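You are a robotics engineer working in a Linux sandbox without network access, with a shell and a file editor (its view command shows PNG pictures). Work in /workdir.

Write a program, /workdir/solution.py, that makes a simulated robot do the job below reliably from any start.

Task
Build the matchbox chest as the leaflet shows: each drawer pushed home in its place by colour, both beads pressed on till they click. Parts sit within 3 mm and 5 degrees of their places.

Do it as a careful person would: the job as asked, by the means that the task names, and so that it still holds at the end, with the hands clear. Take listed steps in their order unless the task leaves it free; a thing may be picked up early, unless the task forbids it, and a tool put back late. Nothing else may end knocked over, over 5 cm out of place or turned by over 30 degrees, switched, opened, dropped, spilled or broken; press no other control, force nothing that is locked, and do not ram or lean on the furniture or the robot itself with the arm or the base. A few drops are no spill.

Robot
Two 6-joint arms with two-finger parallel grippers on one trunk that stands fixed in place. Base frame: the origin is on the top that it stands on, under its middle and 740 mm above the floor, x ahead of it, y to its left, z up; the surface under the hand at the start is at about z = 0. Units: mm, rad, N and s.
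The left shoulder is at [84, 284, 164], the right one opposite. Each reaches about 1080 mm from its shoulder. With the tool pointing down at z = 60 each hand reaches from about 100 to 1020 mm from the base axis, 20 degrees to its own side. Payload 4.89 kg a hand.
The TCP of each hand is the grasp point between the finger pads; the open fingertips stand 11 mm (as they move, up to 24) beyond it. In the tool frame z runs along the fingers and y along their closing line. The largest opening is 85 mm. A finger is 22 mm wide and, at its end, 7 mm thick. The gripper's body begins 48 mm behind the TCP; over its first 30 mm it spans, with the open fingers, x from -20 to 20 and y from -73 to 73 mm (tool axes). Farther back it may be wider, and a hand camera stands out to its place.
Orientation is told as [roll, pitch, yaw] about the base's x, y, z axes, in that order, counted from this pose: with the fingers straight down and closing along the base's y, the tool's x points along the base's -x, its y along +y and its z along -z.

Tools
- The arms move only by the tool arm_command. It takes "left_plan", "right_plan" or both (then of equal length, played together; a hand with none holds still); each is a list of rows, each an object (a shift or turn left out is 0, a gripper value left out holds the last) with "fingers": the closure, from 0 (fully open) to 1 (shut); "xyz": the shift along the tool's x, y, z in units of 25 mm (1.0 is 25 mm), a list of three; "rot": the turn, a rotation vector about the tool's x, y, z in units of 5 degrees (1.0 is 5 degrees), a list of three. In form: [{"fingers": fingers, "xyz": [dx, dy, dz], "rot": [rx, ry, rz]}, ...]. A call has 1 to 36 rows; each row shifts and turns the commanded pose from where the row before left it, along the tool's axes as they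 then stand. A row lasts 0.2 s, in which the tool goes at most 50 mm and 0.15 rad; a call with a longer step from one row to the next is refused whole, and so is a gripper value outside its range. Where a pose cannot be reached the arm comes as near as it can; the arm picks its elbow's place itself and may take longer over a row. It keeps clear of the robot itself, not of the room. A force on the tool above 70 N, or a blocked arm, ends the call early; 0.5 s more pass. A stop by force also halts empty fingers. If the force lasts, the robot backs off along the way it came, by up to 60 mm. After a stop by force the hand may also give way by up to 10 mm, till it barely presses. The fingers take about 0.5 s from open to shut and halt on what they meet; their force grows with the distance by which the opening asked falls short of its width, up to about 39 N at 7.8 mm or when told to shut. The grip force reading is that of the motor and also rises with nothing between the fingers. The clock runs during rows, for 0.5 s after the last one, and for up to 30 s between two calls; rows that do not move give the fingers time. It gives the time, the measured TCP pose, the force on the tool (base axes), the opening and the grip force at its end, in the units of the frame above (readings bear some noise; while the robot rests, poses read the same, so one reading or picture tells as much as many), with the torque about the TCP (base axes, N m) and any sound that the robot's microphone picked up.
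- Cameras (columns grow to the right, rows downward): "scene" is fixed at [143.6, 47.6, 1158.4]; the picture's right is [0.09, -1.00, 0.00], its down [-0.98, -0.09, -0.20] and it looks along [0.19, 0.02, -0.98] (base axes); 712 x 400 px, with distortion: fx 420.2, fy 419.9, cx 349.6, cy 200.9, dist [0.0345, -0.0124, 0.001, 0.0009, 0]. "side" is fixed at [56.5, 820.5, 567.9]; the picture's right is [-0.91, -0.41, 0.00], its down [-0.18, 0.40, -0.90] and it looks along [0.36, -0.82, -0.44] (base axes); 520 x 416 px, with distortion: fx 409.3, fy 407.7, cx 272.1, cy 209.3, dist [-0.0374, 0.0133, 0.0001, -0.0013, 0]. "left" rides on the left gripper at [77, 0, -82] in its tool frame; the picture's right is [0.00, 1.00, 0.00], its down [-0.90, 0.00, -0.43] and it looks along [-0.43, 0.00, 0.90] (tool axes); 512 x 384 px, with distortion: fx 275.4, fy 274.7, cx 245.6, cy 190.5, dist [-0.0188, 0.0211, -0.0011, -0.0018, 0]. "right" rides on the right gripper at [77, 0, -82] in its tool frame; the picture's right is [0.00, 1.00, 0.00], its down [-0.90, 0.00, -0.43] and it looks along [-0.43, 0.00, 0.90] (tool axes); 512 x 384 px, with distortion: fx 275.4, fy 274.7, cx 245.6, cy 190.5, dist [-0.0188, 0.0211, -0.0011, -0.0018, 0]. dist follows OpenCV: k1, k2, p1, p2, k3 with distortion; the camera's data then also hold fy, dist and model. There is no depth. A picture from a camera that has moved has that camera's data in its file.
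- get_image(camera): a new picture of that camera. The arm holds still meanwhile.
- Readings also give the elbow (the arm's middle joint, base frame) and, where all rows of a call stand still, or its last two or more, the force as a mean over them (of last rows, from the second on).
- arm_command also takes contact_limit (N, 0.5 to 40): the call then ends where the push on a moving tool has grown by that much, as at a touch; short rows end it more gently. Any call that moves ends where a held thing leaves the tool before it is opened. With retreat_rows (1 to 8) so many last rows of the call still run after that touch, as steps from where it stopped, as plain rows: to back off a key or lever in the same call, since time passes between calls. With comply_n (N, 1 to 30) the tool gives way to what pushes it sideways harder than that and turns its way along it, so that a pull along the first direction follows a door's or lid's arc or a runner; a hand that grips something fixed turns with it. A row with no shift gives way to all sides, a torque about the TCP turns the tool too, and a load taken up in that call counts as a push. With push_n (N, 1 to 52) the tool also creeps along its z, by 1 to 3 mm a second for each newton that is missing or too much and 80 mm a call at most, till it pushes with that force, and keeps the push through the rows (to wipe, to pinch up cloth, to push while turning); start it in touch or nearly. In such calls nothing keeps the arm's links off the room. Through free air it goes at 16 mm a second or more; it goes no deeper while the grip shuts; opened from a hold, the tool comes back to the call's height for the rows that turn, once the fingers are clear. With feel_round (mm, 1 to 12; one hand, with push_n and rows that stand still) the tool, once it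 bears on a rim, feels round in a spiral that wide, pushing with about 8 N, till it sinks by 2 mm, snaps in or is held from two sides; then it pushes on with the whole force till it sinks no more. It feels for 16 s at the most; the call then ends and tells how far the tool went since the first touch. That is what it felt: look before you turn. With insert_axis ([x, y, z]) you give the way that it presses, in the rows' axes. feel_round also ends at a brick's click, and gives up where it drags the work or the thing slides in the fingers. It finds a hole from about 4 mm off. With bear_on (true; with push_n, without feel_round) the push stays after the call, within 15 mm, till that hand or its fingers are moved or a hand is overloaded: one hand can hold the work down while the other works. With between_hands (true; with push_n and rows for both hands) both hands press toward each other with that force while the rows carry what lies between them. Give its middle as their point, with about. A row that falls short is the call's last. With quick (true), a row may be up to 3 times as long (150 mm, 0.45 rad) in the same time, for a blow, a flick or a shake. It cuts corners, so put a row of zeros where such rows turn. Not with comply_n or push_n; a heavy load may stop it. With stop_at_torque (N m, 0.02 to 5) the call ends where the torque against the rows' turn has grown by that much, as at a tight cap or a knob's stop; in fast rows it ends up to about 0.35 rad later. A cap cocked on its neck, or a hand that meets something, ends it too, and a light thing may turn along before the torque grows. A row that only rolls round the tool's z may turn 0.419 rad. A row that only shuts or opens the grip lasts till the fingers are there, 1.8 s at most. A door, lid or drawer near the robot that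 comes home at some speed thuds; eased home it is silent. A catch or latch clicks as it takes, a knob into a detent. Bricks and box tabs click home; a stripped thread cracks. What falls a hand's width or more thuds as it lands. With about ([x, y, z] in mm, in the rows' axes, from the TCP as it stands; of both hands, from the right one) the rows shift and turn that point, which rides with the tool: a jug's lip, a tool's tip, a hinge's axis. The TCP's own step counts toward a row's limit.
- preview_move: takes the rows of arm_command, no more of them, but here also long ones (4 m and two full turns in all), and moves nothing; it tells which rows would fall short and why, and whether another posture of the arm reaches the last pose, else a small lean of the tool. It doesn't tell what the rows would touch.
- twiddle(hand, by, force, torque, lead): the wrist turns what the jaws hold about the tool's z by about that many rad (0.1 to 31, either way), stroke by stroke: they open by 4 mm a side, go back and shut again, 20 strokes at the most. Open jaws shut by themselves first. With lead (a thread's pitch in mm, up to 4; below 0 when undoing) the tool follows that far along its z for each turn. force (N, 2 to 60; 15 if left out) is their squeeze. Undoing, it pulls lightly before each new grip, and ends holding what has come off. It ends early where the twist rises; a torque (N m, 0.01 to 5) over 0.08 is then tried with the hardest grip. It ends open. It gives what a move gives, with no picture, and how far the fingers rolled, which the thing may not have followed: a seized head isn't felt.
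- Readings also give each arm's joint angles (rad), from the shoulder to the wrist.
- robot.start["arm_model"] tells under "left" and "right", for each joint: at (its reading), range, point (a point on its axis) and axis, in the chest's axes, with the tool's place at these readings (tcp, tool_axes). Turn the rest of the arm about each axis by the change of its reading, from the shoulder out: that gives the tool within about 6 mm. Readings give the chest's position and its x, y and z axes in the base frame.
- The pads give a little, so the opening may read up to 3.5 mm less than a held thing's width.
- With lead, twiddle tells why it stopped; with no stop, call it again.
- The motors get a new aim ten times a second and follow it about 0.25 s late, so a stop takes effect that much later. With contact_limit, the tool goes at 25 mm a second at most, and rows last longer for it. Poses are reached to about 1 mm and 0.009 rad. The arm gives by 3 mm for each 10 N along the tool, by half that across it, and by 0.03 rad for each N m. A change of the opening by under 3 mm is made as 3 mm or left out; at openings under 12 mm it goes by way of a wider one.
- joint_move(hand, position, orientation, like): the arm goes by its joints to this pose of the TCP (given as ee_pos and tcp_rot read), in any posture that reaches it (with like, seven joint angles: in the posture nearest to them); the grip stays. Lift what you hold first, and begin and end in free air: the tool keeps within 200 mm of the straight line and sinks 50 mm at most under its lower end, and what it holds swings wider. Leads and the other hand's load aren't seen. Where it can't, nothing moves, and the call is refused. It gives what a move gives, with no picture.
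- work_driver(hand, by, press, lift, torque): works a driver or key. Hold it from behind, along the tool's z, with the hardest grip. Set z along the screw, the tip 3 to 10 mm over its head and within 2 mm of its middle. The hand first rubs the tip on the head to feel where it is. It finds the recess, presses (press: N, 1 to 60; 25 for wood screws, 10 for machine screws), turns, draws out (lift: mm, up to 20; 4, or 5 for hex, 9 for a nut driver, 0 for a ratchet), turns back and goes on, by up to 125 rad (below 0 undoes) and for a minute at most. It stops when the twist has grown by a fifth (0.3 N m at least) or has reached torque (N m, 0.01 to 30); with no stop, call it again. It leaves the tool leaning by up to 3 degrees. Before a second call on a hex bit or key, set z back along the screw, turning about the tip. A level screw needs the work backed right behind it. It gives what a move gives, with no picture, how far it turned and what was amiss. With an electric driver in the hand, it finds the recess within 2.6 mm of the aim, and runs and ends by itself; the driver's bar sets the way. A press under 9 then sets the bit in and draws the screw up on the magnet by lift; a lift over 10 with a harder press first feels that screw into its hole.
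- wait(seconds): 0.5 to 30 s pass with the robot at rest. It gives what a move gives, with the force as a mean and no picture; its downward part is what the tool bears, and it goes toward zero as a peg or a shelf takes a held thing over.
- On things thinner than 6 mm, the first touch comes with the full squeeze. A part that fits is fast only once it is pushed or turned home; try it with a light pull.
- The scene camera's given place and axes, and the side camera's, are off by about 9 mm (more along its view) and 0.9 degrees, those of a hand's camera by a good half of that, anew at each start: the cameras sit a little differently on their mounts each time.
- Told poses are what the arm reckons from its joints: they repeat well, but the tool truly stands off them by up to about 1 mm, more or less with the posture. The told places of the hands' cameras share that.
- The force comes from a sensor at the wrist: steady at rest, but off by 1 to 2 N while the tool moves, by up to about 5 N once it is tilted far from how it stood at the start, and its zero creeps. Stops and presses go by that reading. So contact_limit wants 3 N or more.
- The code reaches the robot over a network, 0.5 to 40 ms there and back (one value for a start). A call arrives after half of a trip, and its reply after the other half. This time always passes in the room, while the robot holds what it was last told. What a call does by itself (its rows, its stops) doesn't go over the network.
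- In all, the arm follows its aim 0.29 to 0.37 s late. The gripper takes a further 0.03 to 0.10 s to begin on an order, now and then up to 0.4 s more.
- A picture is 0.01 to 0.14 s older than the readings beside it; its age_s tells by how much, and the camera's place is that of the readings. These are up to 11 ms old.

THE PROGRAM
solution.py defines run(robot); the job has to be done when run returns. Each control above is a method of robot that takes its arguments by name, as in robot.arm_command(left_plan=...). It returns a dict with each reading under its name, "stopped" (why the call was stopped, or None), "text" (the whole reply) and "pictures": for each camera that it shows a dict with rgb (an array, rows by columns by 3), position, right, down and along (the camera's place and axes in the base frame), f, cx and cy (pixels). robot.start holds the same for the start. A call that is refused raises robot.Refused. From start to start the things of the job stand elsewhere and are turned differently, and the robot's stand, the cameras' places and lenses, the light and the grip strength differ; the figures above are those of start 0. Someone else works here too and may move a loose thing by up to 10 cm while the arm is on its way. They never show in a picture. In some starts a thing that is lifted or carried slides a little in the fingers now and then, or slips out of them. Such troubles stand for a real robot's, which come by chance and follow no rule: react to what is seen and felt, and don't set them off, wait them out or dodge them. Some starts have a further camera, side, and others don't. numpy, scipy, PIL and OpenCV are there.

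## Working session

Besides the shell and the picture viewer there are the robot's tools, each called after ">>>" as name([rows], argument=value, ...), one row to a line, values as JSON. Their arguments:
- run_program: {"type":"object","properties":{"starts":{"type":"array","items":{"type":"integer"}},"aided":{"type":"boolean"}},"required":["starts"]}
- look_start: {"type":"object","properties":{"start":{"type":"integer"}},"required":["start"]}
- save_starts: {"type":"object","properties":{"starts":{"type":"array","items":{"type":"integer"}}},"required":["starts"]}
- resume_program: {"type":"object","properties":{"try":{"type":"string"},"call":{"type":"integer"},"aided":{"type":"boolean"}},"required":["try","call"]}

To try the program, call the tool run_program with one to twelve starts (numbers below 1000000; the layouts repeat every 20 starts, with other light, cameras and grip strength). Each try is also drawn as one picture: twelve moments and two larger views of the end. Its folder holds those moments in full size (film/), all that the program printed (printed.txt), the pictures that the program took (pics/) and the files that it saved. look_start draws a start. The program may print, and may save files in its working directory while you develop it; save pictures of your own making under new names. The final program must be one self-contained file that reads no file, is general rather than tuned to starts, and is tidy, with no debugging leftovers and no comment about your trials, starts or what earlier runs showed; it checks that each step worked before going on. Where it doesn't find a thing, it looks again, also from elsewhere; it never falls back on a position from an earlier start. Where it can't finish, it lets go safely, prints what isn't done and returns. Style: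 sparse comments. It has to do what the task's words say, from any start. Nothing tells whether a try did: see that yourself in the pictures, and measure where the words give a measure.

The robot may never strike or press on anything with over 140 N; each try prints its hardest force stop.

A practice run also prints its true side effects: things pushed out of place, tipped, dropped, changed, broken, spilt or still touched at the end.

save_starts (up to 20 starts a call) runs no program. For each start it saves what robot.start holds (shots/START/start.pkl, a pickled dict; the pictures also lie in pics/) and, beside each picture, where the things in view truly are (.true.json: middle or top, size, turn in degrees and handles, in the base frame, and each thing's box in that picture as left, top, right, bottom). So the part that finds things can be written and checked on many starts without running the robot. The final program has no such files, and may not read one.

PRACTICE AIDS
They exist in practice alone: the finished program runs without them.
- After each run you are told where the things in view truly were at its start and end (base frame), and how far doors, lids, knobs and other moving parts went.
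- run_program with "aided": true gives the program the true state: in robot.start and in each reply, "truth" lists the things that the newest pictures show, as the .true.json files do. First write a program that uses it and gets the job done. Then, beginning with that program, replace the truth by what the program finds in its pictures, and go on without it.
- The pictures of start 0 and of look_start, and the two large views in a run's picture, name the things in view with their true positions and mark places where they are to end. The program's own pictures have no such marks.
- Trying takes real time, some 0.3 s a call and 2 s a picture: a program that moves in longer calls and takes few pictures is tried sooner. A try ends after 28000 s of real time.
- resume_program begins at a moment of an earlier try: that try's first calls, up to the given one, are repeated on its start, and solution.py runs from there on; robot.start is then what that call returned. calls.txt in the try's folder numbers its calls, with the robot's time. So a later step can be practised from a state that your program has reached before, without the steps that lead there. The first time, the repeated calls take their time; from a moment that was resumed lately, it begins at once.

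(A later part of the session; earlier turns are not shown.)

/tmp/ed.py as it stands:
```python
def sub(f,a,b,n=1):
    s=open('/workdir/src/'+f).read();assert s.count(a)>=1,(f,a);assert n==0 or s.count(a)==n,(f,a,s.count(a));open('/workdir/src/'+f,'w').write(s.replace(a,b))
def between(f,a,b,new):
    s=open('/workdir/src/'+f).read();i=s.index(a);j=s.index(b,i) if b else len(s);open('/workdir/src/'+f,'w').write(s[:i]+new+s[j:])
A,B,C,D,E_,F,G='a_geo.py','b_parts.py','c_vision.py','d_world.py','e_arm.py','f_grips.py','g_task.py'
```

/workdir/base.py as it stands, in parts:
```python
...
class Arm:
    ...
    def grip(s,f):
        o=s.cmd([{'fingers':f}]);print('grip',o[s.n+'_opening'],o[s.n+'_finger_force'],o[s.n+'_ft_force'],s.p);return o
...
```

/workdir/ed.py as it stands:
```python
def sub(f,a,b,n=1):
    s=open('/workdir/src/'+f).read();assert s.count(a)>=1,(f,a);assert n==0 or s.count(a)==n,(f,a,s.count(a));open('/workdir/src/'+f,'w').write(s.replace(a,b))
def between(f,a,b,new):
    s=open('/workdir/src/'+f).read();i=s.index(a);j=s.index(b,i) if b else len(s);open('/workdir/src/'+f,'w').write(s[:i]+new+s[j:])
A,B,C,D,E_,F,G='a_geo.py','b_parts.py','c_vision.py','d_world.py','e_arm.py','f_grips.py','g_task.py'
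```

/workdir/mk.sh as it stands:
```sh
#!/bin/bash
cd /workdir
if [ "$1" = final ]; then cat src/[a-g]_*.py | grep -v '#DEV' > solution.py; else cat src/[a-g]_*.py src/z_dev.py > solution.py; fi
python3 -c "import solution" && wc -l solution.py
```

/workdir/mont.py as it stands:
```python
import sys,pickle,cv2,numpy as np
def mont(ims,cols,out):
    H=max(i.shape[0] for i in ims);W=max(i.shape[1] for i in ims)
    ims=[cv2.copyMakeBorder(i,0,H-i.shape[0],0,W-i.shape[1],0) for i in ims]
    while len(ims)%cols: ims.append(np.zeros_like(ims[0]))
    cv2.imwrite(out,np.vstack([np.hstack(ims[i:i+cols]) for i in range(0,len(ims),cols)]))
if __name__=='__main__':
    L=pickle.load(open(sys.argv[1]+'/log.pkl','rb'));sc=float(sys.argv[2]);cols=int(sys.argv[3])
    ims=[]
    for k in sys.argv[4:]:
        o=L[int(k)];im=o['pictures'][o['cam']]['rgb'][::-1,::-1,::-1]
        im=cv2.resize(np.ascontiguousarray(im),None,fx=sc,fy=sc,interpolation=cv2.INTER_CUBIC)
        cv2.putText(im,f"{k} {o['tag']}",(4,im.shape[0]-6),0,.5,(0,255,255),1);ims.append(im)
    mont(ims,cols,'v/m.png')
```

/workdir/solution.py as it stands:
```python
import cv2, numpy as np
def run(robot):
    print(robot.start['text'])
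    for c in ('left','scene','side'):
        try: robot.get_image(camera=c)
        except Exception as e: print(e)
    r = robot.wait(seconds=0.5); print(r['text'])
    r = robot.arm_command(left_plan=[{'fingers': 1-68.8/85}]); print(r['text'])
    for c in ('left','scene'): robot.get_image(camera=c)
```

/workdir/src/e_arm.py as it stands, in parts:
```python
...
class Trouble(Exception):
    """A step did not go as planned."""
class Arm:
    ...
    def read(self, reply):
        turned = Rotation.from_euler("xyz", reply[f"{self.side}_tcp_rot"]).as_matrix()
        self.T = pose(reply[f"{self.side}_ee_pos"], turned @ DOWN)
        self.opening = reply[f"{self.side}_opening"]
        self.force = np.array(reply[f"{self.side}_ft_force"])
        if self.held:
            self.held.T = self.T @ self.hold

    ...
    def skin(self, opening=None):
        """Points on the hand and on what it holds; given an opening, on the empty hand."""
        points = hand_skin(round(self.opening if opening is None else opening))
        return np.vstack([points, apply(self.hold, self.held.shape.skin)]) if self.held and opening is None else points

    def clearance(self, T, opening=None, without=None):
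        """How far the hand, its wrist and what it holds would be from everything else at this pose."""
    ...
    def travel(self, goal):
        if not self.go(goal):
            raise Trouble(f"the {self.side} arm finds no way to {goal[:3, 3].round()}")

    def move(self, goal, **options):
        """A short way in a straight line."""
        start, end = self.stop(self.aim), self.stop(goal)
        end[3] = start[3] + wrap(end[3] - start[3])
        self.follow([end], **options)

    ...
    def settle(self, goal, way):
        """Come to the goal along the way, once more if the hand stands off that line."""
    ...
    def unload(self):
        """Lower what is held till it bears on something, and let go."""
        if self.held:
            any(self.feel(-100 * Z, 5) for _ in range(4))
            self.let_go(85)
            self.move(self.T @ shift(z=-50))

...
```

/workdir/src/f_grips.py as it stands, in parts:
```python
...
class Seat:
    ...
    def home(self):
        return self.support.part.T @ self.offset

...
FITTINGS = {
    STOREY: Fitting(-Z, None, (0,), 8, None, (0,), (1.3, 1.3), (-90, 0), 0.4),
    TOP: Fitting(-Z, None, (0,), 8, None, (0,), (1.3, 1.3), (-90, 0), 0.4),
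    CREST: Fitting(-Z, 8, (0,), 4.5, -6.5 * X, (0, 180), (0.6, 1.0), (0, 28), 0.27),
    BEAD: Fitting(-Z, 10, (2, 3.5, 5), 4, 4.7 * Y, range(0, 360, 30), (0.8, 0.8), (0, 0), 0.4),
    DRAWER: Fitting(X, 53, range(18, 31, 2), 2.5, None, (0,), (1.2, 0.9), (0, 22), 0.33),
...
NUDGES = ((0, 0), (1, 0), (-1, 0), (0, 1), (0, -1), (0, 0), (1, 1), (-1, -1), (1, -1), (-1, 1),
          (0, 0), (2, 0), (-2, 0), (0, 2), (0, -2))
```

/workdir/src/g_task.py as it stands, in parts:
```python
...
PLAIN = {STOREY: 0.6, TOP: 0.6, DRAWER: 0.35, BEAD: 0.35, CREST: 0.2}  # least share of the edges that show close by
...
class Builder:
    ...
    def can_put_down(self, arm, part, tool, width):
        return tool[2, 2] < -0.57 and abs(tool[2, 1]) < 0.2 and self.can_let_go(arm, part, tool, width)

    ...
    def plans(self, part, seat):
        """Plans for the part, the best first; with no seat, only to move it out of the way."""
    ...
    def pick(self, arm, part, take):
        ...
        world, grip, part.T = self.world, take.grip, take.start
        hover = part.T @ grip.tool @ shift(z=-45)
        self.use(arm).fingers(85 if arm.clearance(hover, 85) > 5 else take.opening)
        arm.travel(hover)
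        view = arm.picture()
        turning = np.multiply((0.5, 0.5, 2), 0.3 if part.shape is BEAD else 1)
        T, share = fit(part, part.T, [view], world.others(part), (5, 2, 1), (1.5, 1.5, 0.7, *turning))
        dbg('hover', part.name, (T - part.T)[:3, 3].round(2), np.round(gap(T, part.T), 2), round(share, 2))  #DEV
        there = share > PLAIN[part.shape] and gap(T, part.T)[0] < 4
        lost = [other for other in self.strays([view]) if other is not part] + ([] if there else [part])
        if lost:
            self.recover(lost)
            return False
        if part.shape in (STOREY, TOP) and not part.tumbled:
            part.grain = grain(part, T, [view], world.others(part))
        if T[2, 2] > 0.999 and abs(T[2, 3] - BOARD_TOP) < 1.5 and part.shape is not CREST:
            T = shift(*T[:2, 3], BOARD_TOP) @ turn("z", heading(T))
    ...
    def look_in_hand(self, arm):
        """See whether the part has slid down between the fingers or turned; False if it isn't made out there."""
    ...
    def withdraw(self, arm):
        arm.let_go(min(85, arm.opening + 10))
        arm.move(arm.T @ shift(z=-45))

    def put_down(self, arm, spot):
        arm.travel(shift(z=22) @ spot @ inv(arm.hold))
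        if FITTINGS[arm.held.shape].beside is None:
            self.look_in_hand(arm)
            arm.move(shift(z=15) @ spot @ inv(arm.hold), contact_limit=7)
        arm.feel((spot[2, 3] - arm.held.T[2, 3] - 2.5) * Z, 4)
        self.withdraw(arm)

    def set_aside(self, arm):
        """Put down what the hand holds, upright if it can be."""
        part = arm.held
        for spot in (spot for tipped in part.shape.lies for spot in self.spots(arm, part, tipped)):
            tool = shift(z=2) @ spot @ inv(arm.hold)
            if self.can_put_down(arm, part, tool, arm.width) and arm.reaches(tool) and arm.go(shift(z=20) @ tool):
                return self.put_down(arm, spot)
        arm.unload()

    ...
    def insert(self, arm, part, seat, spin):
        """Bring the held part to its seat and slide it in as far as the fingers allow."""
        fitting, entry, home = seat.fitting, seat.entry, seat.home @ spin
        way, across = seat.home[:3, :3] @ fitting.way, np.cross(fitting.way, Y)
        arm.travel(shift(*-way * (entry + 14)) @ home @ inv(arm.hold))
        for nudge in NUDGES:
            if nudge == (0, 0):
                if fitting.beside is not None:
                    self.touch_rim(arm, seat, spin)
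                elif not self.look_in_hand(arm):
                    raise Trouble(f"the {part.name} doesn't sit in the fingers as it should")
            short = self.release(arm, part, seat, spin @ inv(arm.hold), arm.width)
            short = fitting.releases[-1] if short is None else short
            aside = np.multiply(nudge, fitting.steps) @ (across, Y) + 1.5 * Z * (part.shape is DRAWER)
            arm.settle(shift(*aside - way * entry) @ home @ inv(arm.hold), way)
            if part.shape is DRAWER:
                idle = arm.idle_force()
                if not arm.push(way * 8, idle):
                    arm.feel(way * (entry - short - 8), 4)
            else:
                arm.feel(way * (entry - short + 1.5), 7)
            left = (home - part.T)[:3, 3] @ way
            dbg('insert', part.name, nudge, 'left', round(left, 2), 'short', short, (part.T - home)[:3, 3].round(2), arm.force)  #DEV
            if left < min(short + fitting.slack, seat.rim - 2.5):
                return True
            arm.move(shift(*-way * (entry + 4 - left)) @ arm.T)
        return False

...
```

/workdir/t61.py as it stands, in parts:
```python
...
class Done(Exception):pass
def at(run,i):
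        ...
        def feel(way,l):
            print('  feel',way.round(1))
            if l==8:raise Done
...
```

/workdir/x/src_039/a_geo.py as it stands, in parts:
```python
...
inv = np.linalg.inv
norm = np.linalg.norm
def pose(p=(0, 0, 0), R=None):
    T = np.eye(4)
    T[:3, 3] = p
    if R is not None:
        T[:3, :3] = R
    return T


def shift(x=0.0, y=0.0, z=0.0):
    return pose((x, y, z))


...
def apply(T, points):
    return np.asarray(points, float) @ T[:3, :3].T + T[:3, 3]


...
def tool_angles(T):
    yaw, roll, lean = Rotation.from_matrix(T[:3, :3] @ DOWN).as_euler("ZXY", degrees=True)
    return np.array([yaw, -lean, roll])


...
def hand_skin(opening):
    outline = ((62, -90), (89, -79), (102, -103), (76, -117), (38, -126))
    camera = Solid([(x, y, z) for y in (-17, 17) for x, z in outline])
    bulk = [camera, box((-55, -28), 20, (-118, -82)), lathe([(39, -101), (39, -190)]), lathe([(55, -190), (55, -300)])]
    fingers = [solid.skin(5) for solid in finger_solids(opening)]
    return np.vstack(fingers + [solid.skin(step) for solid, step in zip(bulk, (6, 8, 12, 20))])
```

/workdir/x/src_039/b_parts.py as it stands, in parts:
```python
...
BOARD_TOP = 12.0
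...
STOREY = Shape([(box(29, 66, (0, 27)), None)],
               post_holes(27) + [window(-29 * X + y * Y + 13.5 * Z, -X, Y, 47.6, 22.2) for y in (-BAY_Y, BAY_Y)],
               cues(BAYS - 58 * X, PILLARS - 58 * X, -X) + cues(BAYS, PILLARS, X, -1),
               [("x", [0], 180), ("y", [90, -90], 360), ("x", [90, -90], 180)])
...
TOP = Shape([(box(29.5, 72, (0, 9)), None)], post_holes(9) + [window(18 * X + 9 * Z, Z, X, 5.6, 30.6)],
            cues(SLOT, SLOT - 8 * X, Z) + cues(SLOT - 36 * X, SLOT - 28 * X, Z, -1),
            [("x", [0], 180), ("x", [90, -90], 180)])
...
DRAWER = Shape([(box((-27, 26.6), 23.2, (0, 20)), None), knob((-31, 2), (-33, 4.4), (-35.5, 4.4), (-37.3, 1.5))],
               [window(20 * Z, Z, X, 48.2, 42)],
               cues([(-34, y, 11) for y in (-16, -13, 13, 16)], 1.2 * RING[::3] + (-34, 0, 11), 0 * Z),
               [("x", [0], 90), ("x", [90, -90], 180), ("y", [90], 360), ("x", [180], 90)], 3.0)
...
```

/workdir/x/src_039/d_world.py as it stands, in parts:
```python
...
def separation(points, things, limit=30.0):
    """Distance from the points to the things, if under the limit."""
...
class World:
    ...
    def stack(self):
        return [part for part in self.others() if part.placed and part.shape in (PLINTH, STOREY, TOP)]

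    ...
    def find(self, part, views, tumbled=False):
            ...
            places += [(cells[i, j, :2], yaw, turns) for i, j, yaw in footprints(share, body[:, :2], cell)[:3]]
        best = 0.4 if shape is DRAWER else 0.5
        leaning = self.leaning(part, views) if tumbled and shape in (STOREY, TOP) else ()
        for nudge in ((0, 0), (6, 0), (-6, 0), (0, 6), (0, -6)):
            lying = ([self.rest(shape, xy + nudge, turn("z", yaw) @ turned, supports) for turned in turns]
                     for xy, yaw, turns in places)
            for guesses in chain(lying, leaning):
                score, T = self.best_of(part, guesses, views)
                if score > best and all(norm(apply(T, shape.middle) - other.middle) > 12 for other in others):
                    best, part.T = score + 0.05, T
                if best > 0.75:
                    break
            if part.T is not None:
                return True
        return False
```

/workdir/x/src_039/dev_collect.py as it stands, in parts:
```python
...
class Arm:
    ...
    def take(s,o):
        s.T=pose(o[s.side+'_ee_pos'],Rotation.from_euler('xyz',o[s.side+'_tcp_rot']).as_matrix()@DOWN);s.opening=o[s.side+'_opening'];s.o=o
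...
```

>>> resume_program(try="040_start7", call=408)

```text
start 7: the program ran to its end; ended at 586 s after 7 calls; force stops 1, the hardest at 102 N; side effects: none; picture: runs/041_start7/film.png
truly, at the start (base frame, mm): chest storey middle [474.0, 125.0, 26.0], turned -90.0 degrees; matchbox drawer middle [447.0, -238.0, 22.0], turned -96.0 degrees; matchbox drawer middle [439.0, -312.0, 22.0], turned -90.0 degrees; chest storey middle [386.0, 114.0, 26.0], turned 77.0 degrees; matchbox drawer middle [464.0, -423.0, 22.0], turned 88.0 degrees; matchbox drawer middle [314.0, -220.0, 22.0], turned -90.0 degrees; chest storey middle [218.0, 127.0, 25.0], turned -163.0 degrees; matchbox drawer middle [302.0, -312.0, 22.0], turned -149.0 degrees; matchbox drawer middle [301.0, -465.0, 22.0], turned -4.0 degrees; chest top middle [484.0, 308.0, 17.0], turned 124.0 degrees; crest middle [284.0, 275.0, 33.0], turned -90.0 degrees; corner bead middle [186.0, -139.0, 8.0], turned 90.0 degrees; corner bead middle [239.0, -197.0, 20.0], turned -44.0 degrees; chest kit leaflet middle [637.0, -58.0, 133.0], turned -90.0 degrees; chest plinth middle [389.0, -70.0, 68.0], turned -90.0 degrees; chest kit board middle [374.0, -70.0, 11.0], turned -90.0 degrees
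truly, at the end (base frame, mm): chest storey middle [389.0, -71.0, 92.0], turned 90.0 degrees; matchbox drawer middle [447.0, -238.0, 22.0], turned -96.0 degrees; matchbox drawer middle [439.0, -312.0, 22.0], turned -90.0 degrees; chest storey middle [390.0, -71.0, 65.0], turned -90.0 degrees; matchbox drawer middle [464.0, -423.0, 22.0], turned 88.0 degrees; matchbox drawer middle [314.0, -220.0, 22.0], turned -90.0 degrees; chest storey middle [390.0, -71.0, 38.0], turned -90.0 degrees; matchbox drawer middle [302.0, -312.0, 22.0], turned -149.0 degrees; matchbox drawer middle [301.0, -465.0, 22.0], turned -4.0 degrees; chest top middle [435.0, 167.0, 17.0], turned 90.0 degrees; crest middle [284.0, 275.0, 33.0], turned -90.0 degrees; corner bead middle [186.0, -139.0, 8.0], turned 90.0 degrees; corner bead middle [239.0, -197.0, 20.0], turned -44.0 degrees; chest plinth middle [389.0, -70.0, 68.0], turned -90.0 degrees; chest kit board middle [374.0, -70.0, 11.0], turned -90.0 degrees; beech block middle [284.0, -645.0, 14.0], turned -90.0 degrees
_ee_pos: [328.4, -499.9, 269.1]
right_tcp_rot: [0.0, -0.002, 0.002]
right_ft_force: [-0.3, 0.5, 0.4]
right_mean force: [-0.44, 0.29, 0.0]
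right_ft_torque: [-0.05, -0.03, -0.01]
right_opening: 69.2
right_finger_force: 0.0
right_joint angles: [-0.791, -0.618, 0.0, 2.187, 1.569, 1.569, -0.791]
right_elbow: [-108.1, -240.0, 510.0]
left joints allow a turn about the tool's z of: [1.047, -5.061]
chest position: [0.0, -0.0, 164.0]
chest axes: [[1.0, 0.0, 0.0], [0.0, 1.0, -0.0003], [0.0, 0.0003, 1.0]]
stopped in row 7 (left hand): the force on the tool changed by as much as was asked; the commanded pose now lies on the row's line, as far along as the tool got
time_s: 585.2
left_ee_pos: [435.0, 190.0, 32.9]
left_tcp_rot: [-0.019, -0.934, -1.534]
left_ft_force: [0.7, 1.8, -1.2]
left_mean force: [-2.67, -0.3, 7.66]
left_ft_torque: [-0.02, 0.05, 0.02]
left_opening: 59.1
left_finger_force: 25.2
left_joint angles: [-0.271, 0.265, 0.0, 2.501, 2.433, 0.681, -1.976]
left_elbow: [169.0, 442.9, 573.9]
right_ee_pos: [328.5, -499.9, 269.0]
right_tcp_rot: [0.0, 0.0, 0.002]
right_ft_force: [0.3, 0.7, -0.4]
right_mean force: [-0.16, 0.29, -0.02]
right_ft_torque: [-0.07, 0.0, -0.01]
right_opening: 69.2
right_finger_force: 0.1
right_joint angles: [-0.791, -0.618, 0.0, 2.187, 1.569, 1.569, -0.791]
right_elbow: [-108.1, -240.0, 510.0]
chest position: [0.1, -0.1, 164.0]
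chest axes: [[1.0, 0.0, -0.0002], [0.0, 1.0, -0.0002], [0.0002, 0.0002, 1.0]]
stops so far: 1, the hardest at 102 N
stopped (left hand): the force on the tool passed its limit at 102 N (the readings are from after the stop); the commanded pose is now the measured one
time_s: 586.2
left_ee_pos: [434.7, 188.8, 33.0]
left_tcp_rot: [-0.016, -0.943, -1.543]
left_ft_force: [0.0, -0.5, 0.9]
left_mean force: [-0.03, -0.69, 0.96]
left_ft_torque: [0.15, 0.01, 0.05]
left_opening: 69.2
left_finger_force: 0.1
left_joint angles: [-0.272, 0.267, 0.0, 2.499, 2.423, 0.674, -1.99]
left_elbow: [170.0, 443.1, 573.8]
right_ee_pos: [328.4, -500.0, 269.0]
right_tcp_rot: [0.0, 0.0, 0.002]
right_ft_force: [-0.3, 0.6, -0.1]
right_mean force: [-0.36, 0.3, -0.25]
right_ft_torque: [-0.07, -0.03, 0.0]
right_opening: 69.2
right_finger_force: 0.0
right_joint angles: [-0.791, -0.618, 0.0, 2.187, 1.569, 1.569, -0.791]
right_elbow: [-108.1, -240.0, 510.0]
left joints allow a turn about the tool's z of: [1.047, -5.061]
chest position: [0.0, -0.1, 164.0]
chest axes: [[1.0, 0.0, 0.0], [0.0, 1.0, 0.0], [0.0, 0.0, 1.0]]
stops so far: 1, the hardest at 102 N
```

```bash
cd /workdir && ls runs/041_start7 runs/041_start7/pics; head -24 runs/041_start7/printed.txt; cat > t62.py <<'E'
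from t61 import *
B,W,V=at('040_start7',92);a=B.left
T=pose((435.0,190.0,32.9),Rotation.from_euler('xyz',[-0.019,-0.934,-1.534]).as_matrix()@DOWN)
P=apply(T,hand_skin(59));k=np.argsort(P[:,2])[:3];print(tool_angles(T),P[k].round(1),hand_skin(59)[k].round(1))
print(a.clearance(T,59,W.top))
E
OMP_NUM_THREADS=1 python3 t62.py; python3 - <<'E'
import cv2,glob,numpy as np
from mont import mont
fs=sorted(glob.glob('/workdir/runs/041_start7/pics/*.png'));print(fs)
mont([cv2.imread(f) for f in fs],3,'/workdir/v/m.png')
E
```

```text
runs/041_start7:
calls.txt
film
film.png
pics
printed.txt
solution.py

runs/041_start7/pics:
455_left.json
455_left.png
456_scene.json
456_scene.png
457_side.json
457_side.png
460_left.json
460_left.png
461_scene.json
461_scene.png
time_s: 583.8
left_ee_pos: [433.9, 188.9, 33.7]
left_tcp_rot: [-0.004, -0.948, -1.557]
left_ft_force: [-11.8, 3.5, 35.6]
left_mean force: [-0.81, -1.1, 8.65]
left_ft_torque: [4.34, 0.78, 1.45]
left_opening: 59.1
left_finger_force: 25.3
left_joint angles: [-0.274, 0.267, 0.0, 2.503, 2.419, 0.67, -2.002]
left_elbow: [170.3, 444.0, 574.2]
right_ee_pos: [328.4, -499.9, 269.1]
right_tcp_rot: [0.0, -0.002, 0.002]
right_ft_force: [-0.3, 0.5, 0.4]
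right_mean force: [-0.44, 0.29, 0.0]
right_ft_torque: [-0.05, -0.03, -0.01]
right_opening: 69.2
right_finger_force: 0.0
right_joint angles: [-0.791, -0.618, 0.0, 2.187, 1.569, 1.569, -0.791]
right_elbow: [-108.1, -240.0, 510.0]
left joints allow a turn about the tool's z of: [1.047, -5.061]
chest position: [0.0, -0.0, 164.0]
chest axes: [[1.0, 0.0, 0.0], [0.0, 1.0, -0.0003], [0.0, 0.0003, 1.0]]
stopped in row 7 (left hand): the force on the tool changed by as much as was asked; the commanded pose now lies on the row's line, as far along as the tool got
time_s: 585.2
[-88.76701863  53.51920248  -0.6472929 ] [[449.2 306.8   8.1]
 [444.7 306.7   8.2]
 [440.1 306.6   8.2]] [[ 89.   17.  -79. ]
 [ 89.   12.5 -79. ]
 [ 89.    7.9 -79. ]]
-2.5817671252753565
['/workdir/runs/041_start7/pics/455_left.png', '/workdir/runs/041_start7/pics/456_scene.png', '/workdir/runs/041_start7/pics/457_side.png', '/workdir/runs/041_start7/pics/460_left.png', '/workdir/runs/041_start7/pics/461_scene.png']
```

View /workdir/v/m.png

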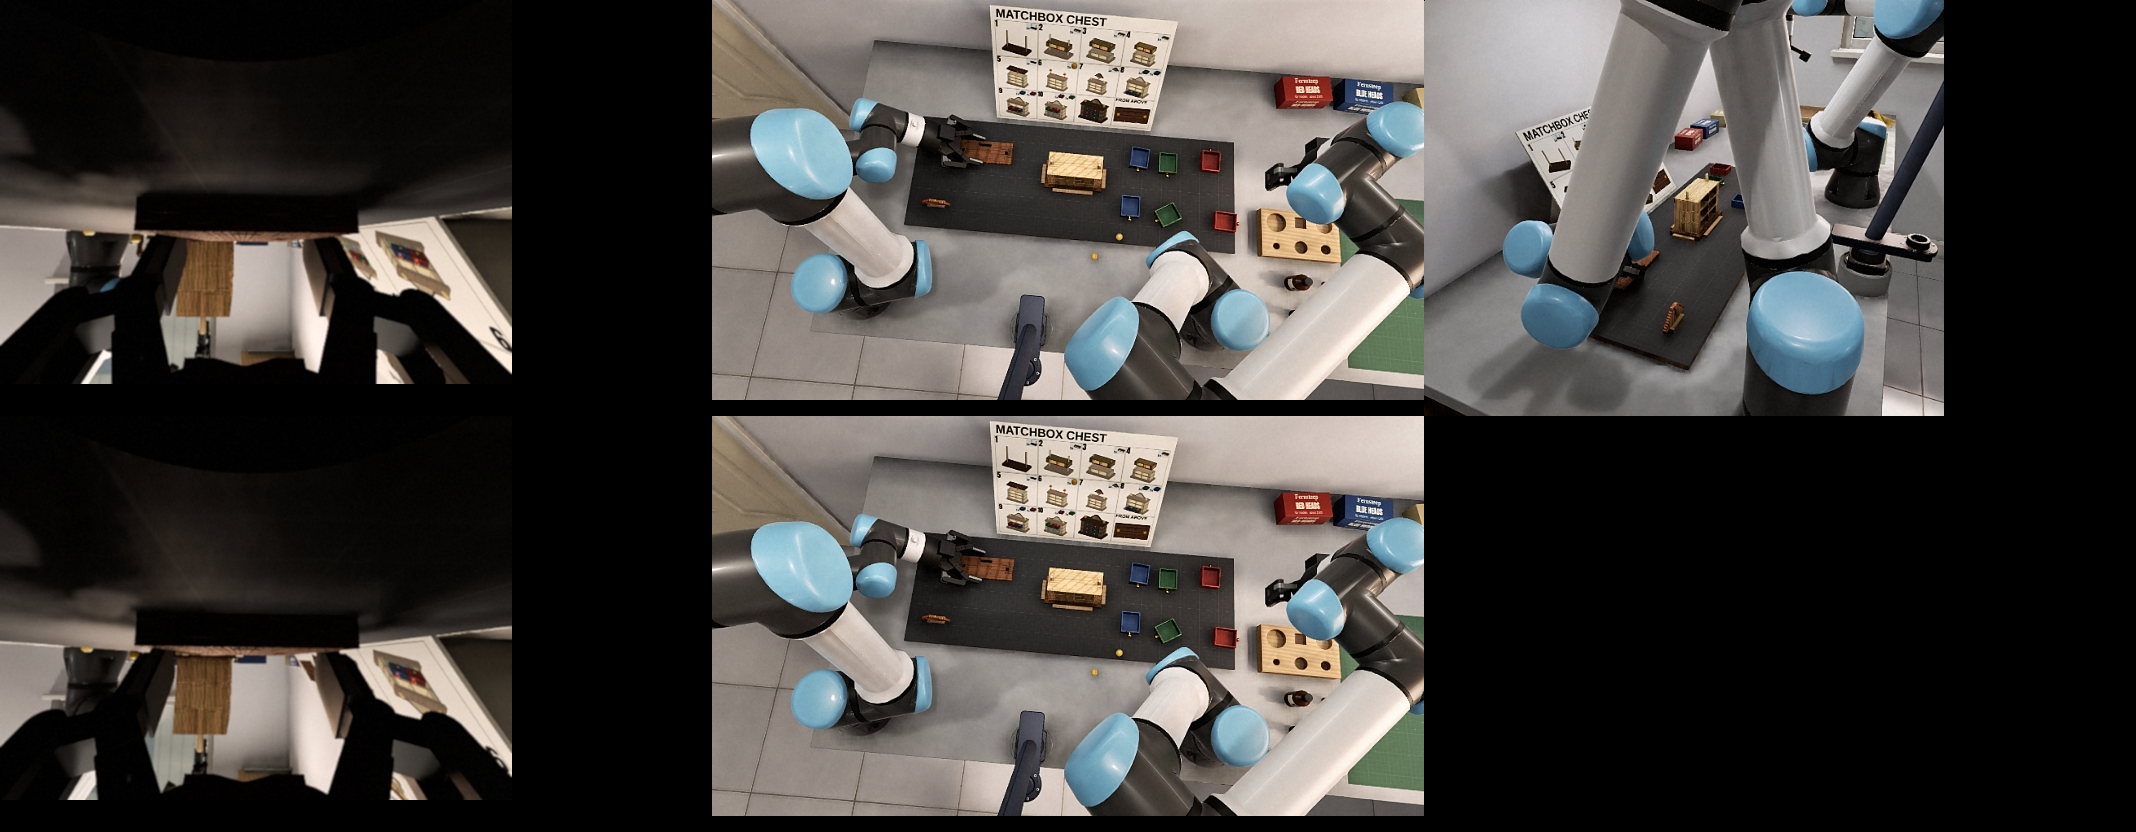

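```bash
cd /workdir && cp -r src x/src_040 && cat > e6.py <<'E'
from ed import *
between(G,'''    def put_down(self, arm, spot):''','''    def set_aside(self, arm):''','''    def put_down(self, arm, spot):
        part, tool = arm.held, spot @ inv(arm.hold)
        arm.travel(shift(z=22) @ tool)
        if FITTINGS[part.shape].beside is None:
            self.look_in_hand(arm)
            if self.can_put_down(arm, part, spot @ inv(arm.hold), arm.width):
                tool = spot @ inv(arm.hold)
            arm.move(shift(z=15) @ tool, contact_limit=7)
        arm.feel(((tool - arm.T)[2, 3] - 2.5) * Z, 4)
        self.withdraw(arm)

''')
sub(G,'''            arm.settle(shift(*aside - way * entry) @ home @ inv(arm.hold), way)
''','''            tool = shift(*aside - way * entry) @ home @ inv(arm.hold)
            if arm.clearance(tool, arm.width, part) < -1:
                raise Trouble(f"the {part.name} has turned too far in the fingers")
            arm.settle(tool, way)
''')
sub(E_,'''            any(self.feel(-100 * Z, 5) for _ in range(4))
''','''            height = apply(self.T, self.skin(self.width))[:, 2].min() - BOARD_TOP
            any(self.feel(-height / 4 * Z, 5) for _ in range(4))
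''')
sub(G,"there = share > PLAIN[part.shape] and","there = share > PLAIN[part.shape] * (0.7 if part.tumbled else 1) and")
sub(D,'''                if score > best and all(norm(apply(T, shape.middle) - other.middle) > 12 for other in others):
''','''                middle = apply(T, [shape.middle])
                in_chest = shape in (STOREY, TOP) and separation(middle, self.stack()) < 2
                if score > best and not in_chest and all(norm(middle - other.middle) > 12 for other in others):
''')
E
PYTHONPATH=. python3 e6.py && diff -r src x/src_040; cat > t63.py <<'E'
from t61 import *
# clearance at the entry pose for each seat, with the grips that the plans would choose, on real layouts
for run in sorted(glob.glob('runs/035_*'))[:6]:
    B,W,V=at(run[5:],30);out=[]
    for s in B.seats:
        ps=[p for p in s.pool if not p.placed and p.T is not None]
        if not ps:out.append('none');continue
        p=min(ps,key=B.effort);pl=next(B.plans(p,s),None)
        if pl and pl.spot is None:
            way=s.home[:3,:3]@s.fitting.way;across=np.cross(s.fitting.way,Y)
            out.append(round(min(pl.arm.clearance(shift(*np.multiply(n,s.fitting.steps)@(across,Y)+1.5*Z*(p.shape is DRAWER)-way*s.entry)@s.home@pl.spin@pl.take.grip.tool,pl.take.grip.width,p) for n in NUDGES),1))
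        else:out.append('st')
        s.part=p;p.T=s.home;p.placed=True
    print(run,[o if isinstance(o,str) else float(o) for o in out],flush=True)
E
OMP_NUM_THREADS=1 timeout 400 python3 t63.py
```

```text
diff -r src/d_world.py x/src_040/d_world.py
182,184c182
<                 middle = apply(T, [shape.middle])
<                 in_chest = shape in (STOREY, TOP) and separation(middle, self.stack()) < 2
<                 if score > best and not in_chest and all(norm(middle - other.middle) > 12 for other in others):
---
>                 if score > best and all(norm(apply(T, shape.middle) - other.middle) > 12 for other in others):
diff -r src/e_arm.py x/src_040/e_arm.py
255,256c255
<             height = apply(self.T, self.skin(self.width))[:, 2].min() - BOARD_TOP
<             any(self.feel(-height / 4 * Z, 5) for _ in range(4))
---
>             any(self.feel(-100 * Z, 5) for _ in range(4))
diff -r src/g_task.py x/src_040/g_task.py
347c347
<         there = share > PLAIN[part.shape] * (0.7 if part.tumbled else 1) and gap(T, part.T)[0] < 4
---
>         there = share > PLAIN[part.shape] and gap(T, part.T)[0] < 4
452,454c452,453
<         part, tool = arm.held, spot @ inv(arm.hold)
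<         arm.travel(shift(z=22) @ tool)
<         if FITTINGS[part.shape].beside is None:
---
>         arm.travel(shift(z=22) @ spot @ inv(arm.hold))
>         if FITTINGS[arm.held.shape].beside is None:
456,459c455,456
<             if self.can_put_down(arm, part, spot @ inv(arm.hold), arm.width):
<                 tool = spot @ inv(arm.hold)
<             arm.move(shift(z=15) @ tool, contact_limit=7)
<         arm.feel(((tool - arm.T)[2, 3] - 2.5) * Z, 4)
---
>             arm.move(shift(z=15) @ spot @ inv(arm.hold), contact_limit=7)
>         arm.feel((spot[2, 3] - arm.held.T[2, 3] - 2.5) * Z, 4)
510,513c507
<             tool = shift(*aside - way * entry) @ home @ inv(arm.hold)
<             if arm.clearance(tool, arm.width, part) < -1:
<                 raise Trouble(f"the {part.name} has turned too far in the fingers")
<             arm.settle(tool, way)
---
>             arm.settle(shift(*aside - way * entry) @ home @ inv(arm.hold), way)
runs/035_start70 [30.0, 30.0, 30.0, 26.5, 10.4, 10.4, 24.0, 19.0, 18.7, 30.0, 'st', 30.0, 30.0]
runs/035_start76 [30.0, 30.0, 30.0, 26.5, 10.5, 10.5, 24.0, 18.4, 18.4, 30.0, 27.1, 30.0, 30.0]
runs/035_start77 [30.0, 30.0, 30.0, 26.5, 10.5, 10.5, 24.0, 18.2, 18.4, 30.0, 'st', 30.0, 30.0]
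runs/035_start78 [30.0, 30.0, 30.0, 26.5, 10.5, 10.5, 24.0, 20.8, 19.0, 30.0, 'st', 21.3, 30.0]
runs/035_start79 [30.0, 30.0, 30.0, 26.5, 10.5, 10.5, 24.0, 17.0, 16.9, 30.0, 30.0, 30.0, 30.0]
runs/035_start80 [30.0, 30.0, 30.0, 26.5, 10.5, 10.5, 24.0, 18.4, 18.2, 30.0, 30.0, 30.0, 30.0]
```

```bash
cd /workdir && ./mk.sh final && awk 'length>120' solution.py; grep -n "dbg\|DEV\|open(\|pickle\|truth" solution.py; python3 -m pyflakes solution.py 2>/dev/null; python3 - <<'E'
import ast,re
s=open('/workdir/solution.py').read();t=ast.parse(s)
names=set()
for n in ast.walk(t):
    if isinstance(n,(ast.FunctionDef,ast.ClassDef)):names.add(n.name)
    elif isinstance(n,ast.Name) and isinstance(n.ctx,ast.Store):names.add(n.id)
    elif isinstance(n,ast.alias):names.add(n.asname or n.name)
    elif isinstance(n,ast.Attribute) and isinstance(n.ctx,ast.Store):names.add(n.attr)
print([n for n in names if len(re.findall(r'\b'+n+r'\b',s))<2])
E
grep -n "#" solution.py | cut -c1-160; rm -rf x/src_final && cp -r src x/src_final; cp solution.py x/final_042.py
```

```text
1836 solution.py
['run']
19:# ---------------------------------------------------------------- poses and solids
168:# ---------------------------------------------------------------- the kit
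173:LEAFLET_ROWS = (("blue", "green"), ("red", "blue"), ("green", "red"))  # bottom up, left then right
260:KNOB = Shape([knob((-31.5, 2), (-33.3, 4), (-35, 4), (-36.8, 1.5))], step=1.5)  # as it shows in a shaded bay
267:        self.tumbled = False  # it may lie any way up
268:        self.misses = []  # poses of the hand at which it got no hold
269:        self.grain = None  # of its upper face, when it was first picked up
280:# ---------------------------------------------------------------- seeing
284:LEEWAY = np.array([1, 1, 1, 0.25, 0.25, 0.25])  # of a told camera pose
620:# ---------------------------------------------------------------- what stands where
626:BOARD = Shape([(box((-165, 135), 420, (-BOARD_TOP, 0)), None)], step=50)  # these about the plinth
634:TOUCHY = 1.3  # a hand may come this much nearer to the board or the table than to other things
808:# ---------------------------------------------------------------- moving
810:FLOORS = (60, 90, 120, 140, 165)  # heights at which a hand may travel
825:        self.aim = self.T  # the commanded pose, from which the rows count
827:        self.barred = []  # goals on the way to which the arm met something
1068:# ---------------------------------------------------------------- grips and seats
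1070:Grip = namedtuple("Grip", "cost tool width")  # tool: the hand's pose in the part's axes
1071:Take = namedtuple("Take", "start grip opening")  # start: the part's pose
1072:Plan = namedtuple("Plan", "arm take spin spot")  # it ends in the seat, turned by spin, or at a spot in the open
1074:# way: the direction in; rim, releases: distances from home at which the part meets its seat and may be let go;
1075:# slack: how much sooner it may stop; beside: a shift that sets it on the rim; steps: of the search for the hole;
1076:# view: yaw and lean of the hand that looks at the seat; share: of the part's edges that show there, at the least
1124:OVER_END = (45, -45, 135, -135)  # two such grips turn a part over, by way of standing it on end
1149:# ---------------------------------------------------------------- the job
1153:HOME, NEARLY_HOME = 1.6, 2.8  # how far short a part may be seen to sit; the second if more pushing doesn't help
1154:PLAIN = {STOREY: 0.6, TOP: 0.6, DRAWER: 0.35, BEAD: 0.35, CREST: 0.2}  # least share of the edges that show close by
1156:SURVEY = (  # x, y, z, yaw, lean, roll of the right hand
1200:    # ---- looking
1242:                if T[0, 3] < 120:  # beside the trunk there is no room to turn
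1371:    # ---- planning
1466:            part.T = shift(*part.middle - BEAD.middle)  # it is round enough to be moved by any grip
1469:            part.T = part.turned(turn("x", 180))  # into the open as it lies, to be turned over there
1472:    # ---- handling
1529:            ways = [np.sign(part.middle - world.leaflet.middle) * Y]  # along the gap between board and leaflet
```

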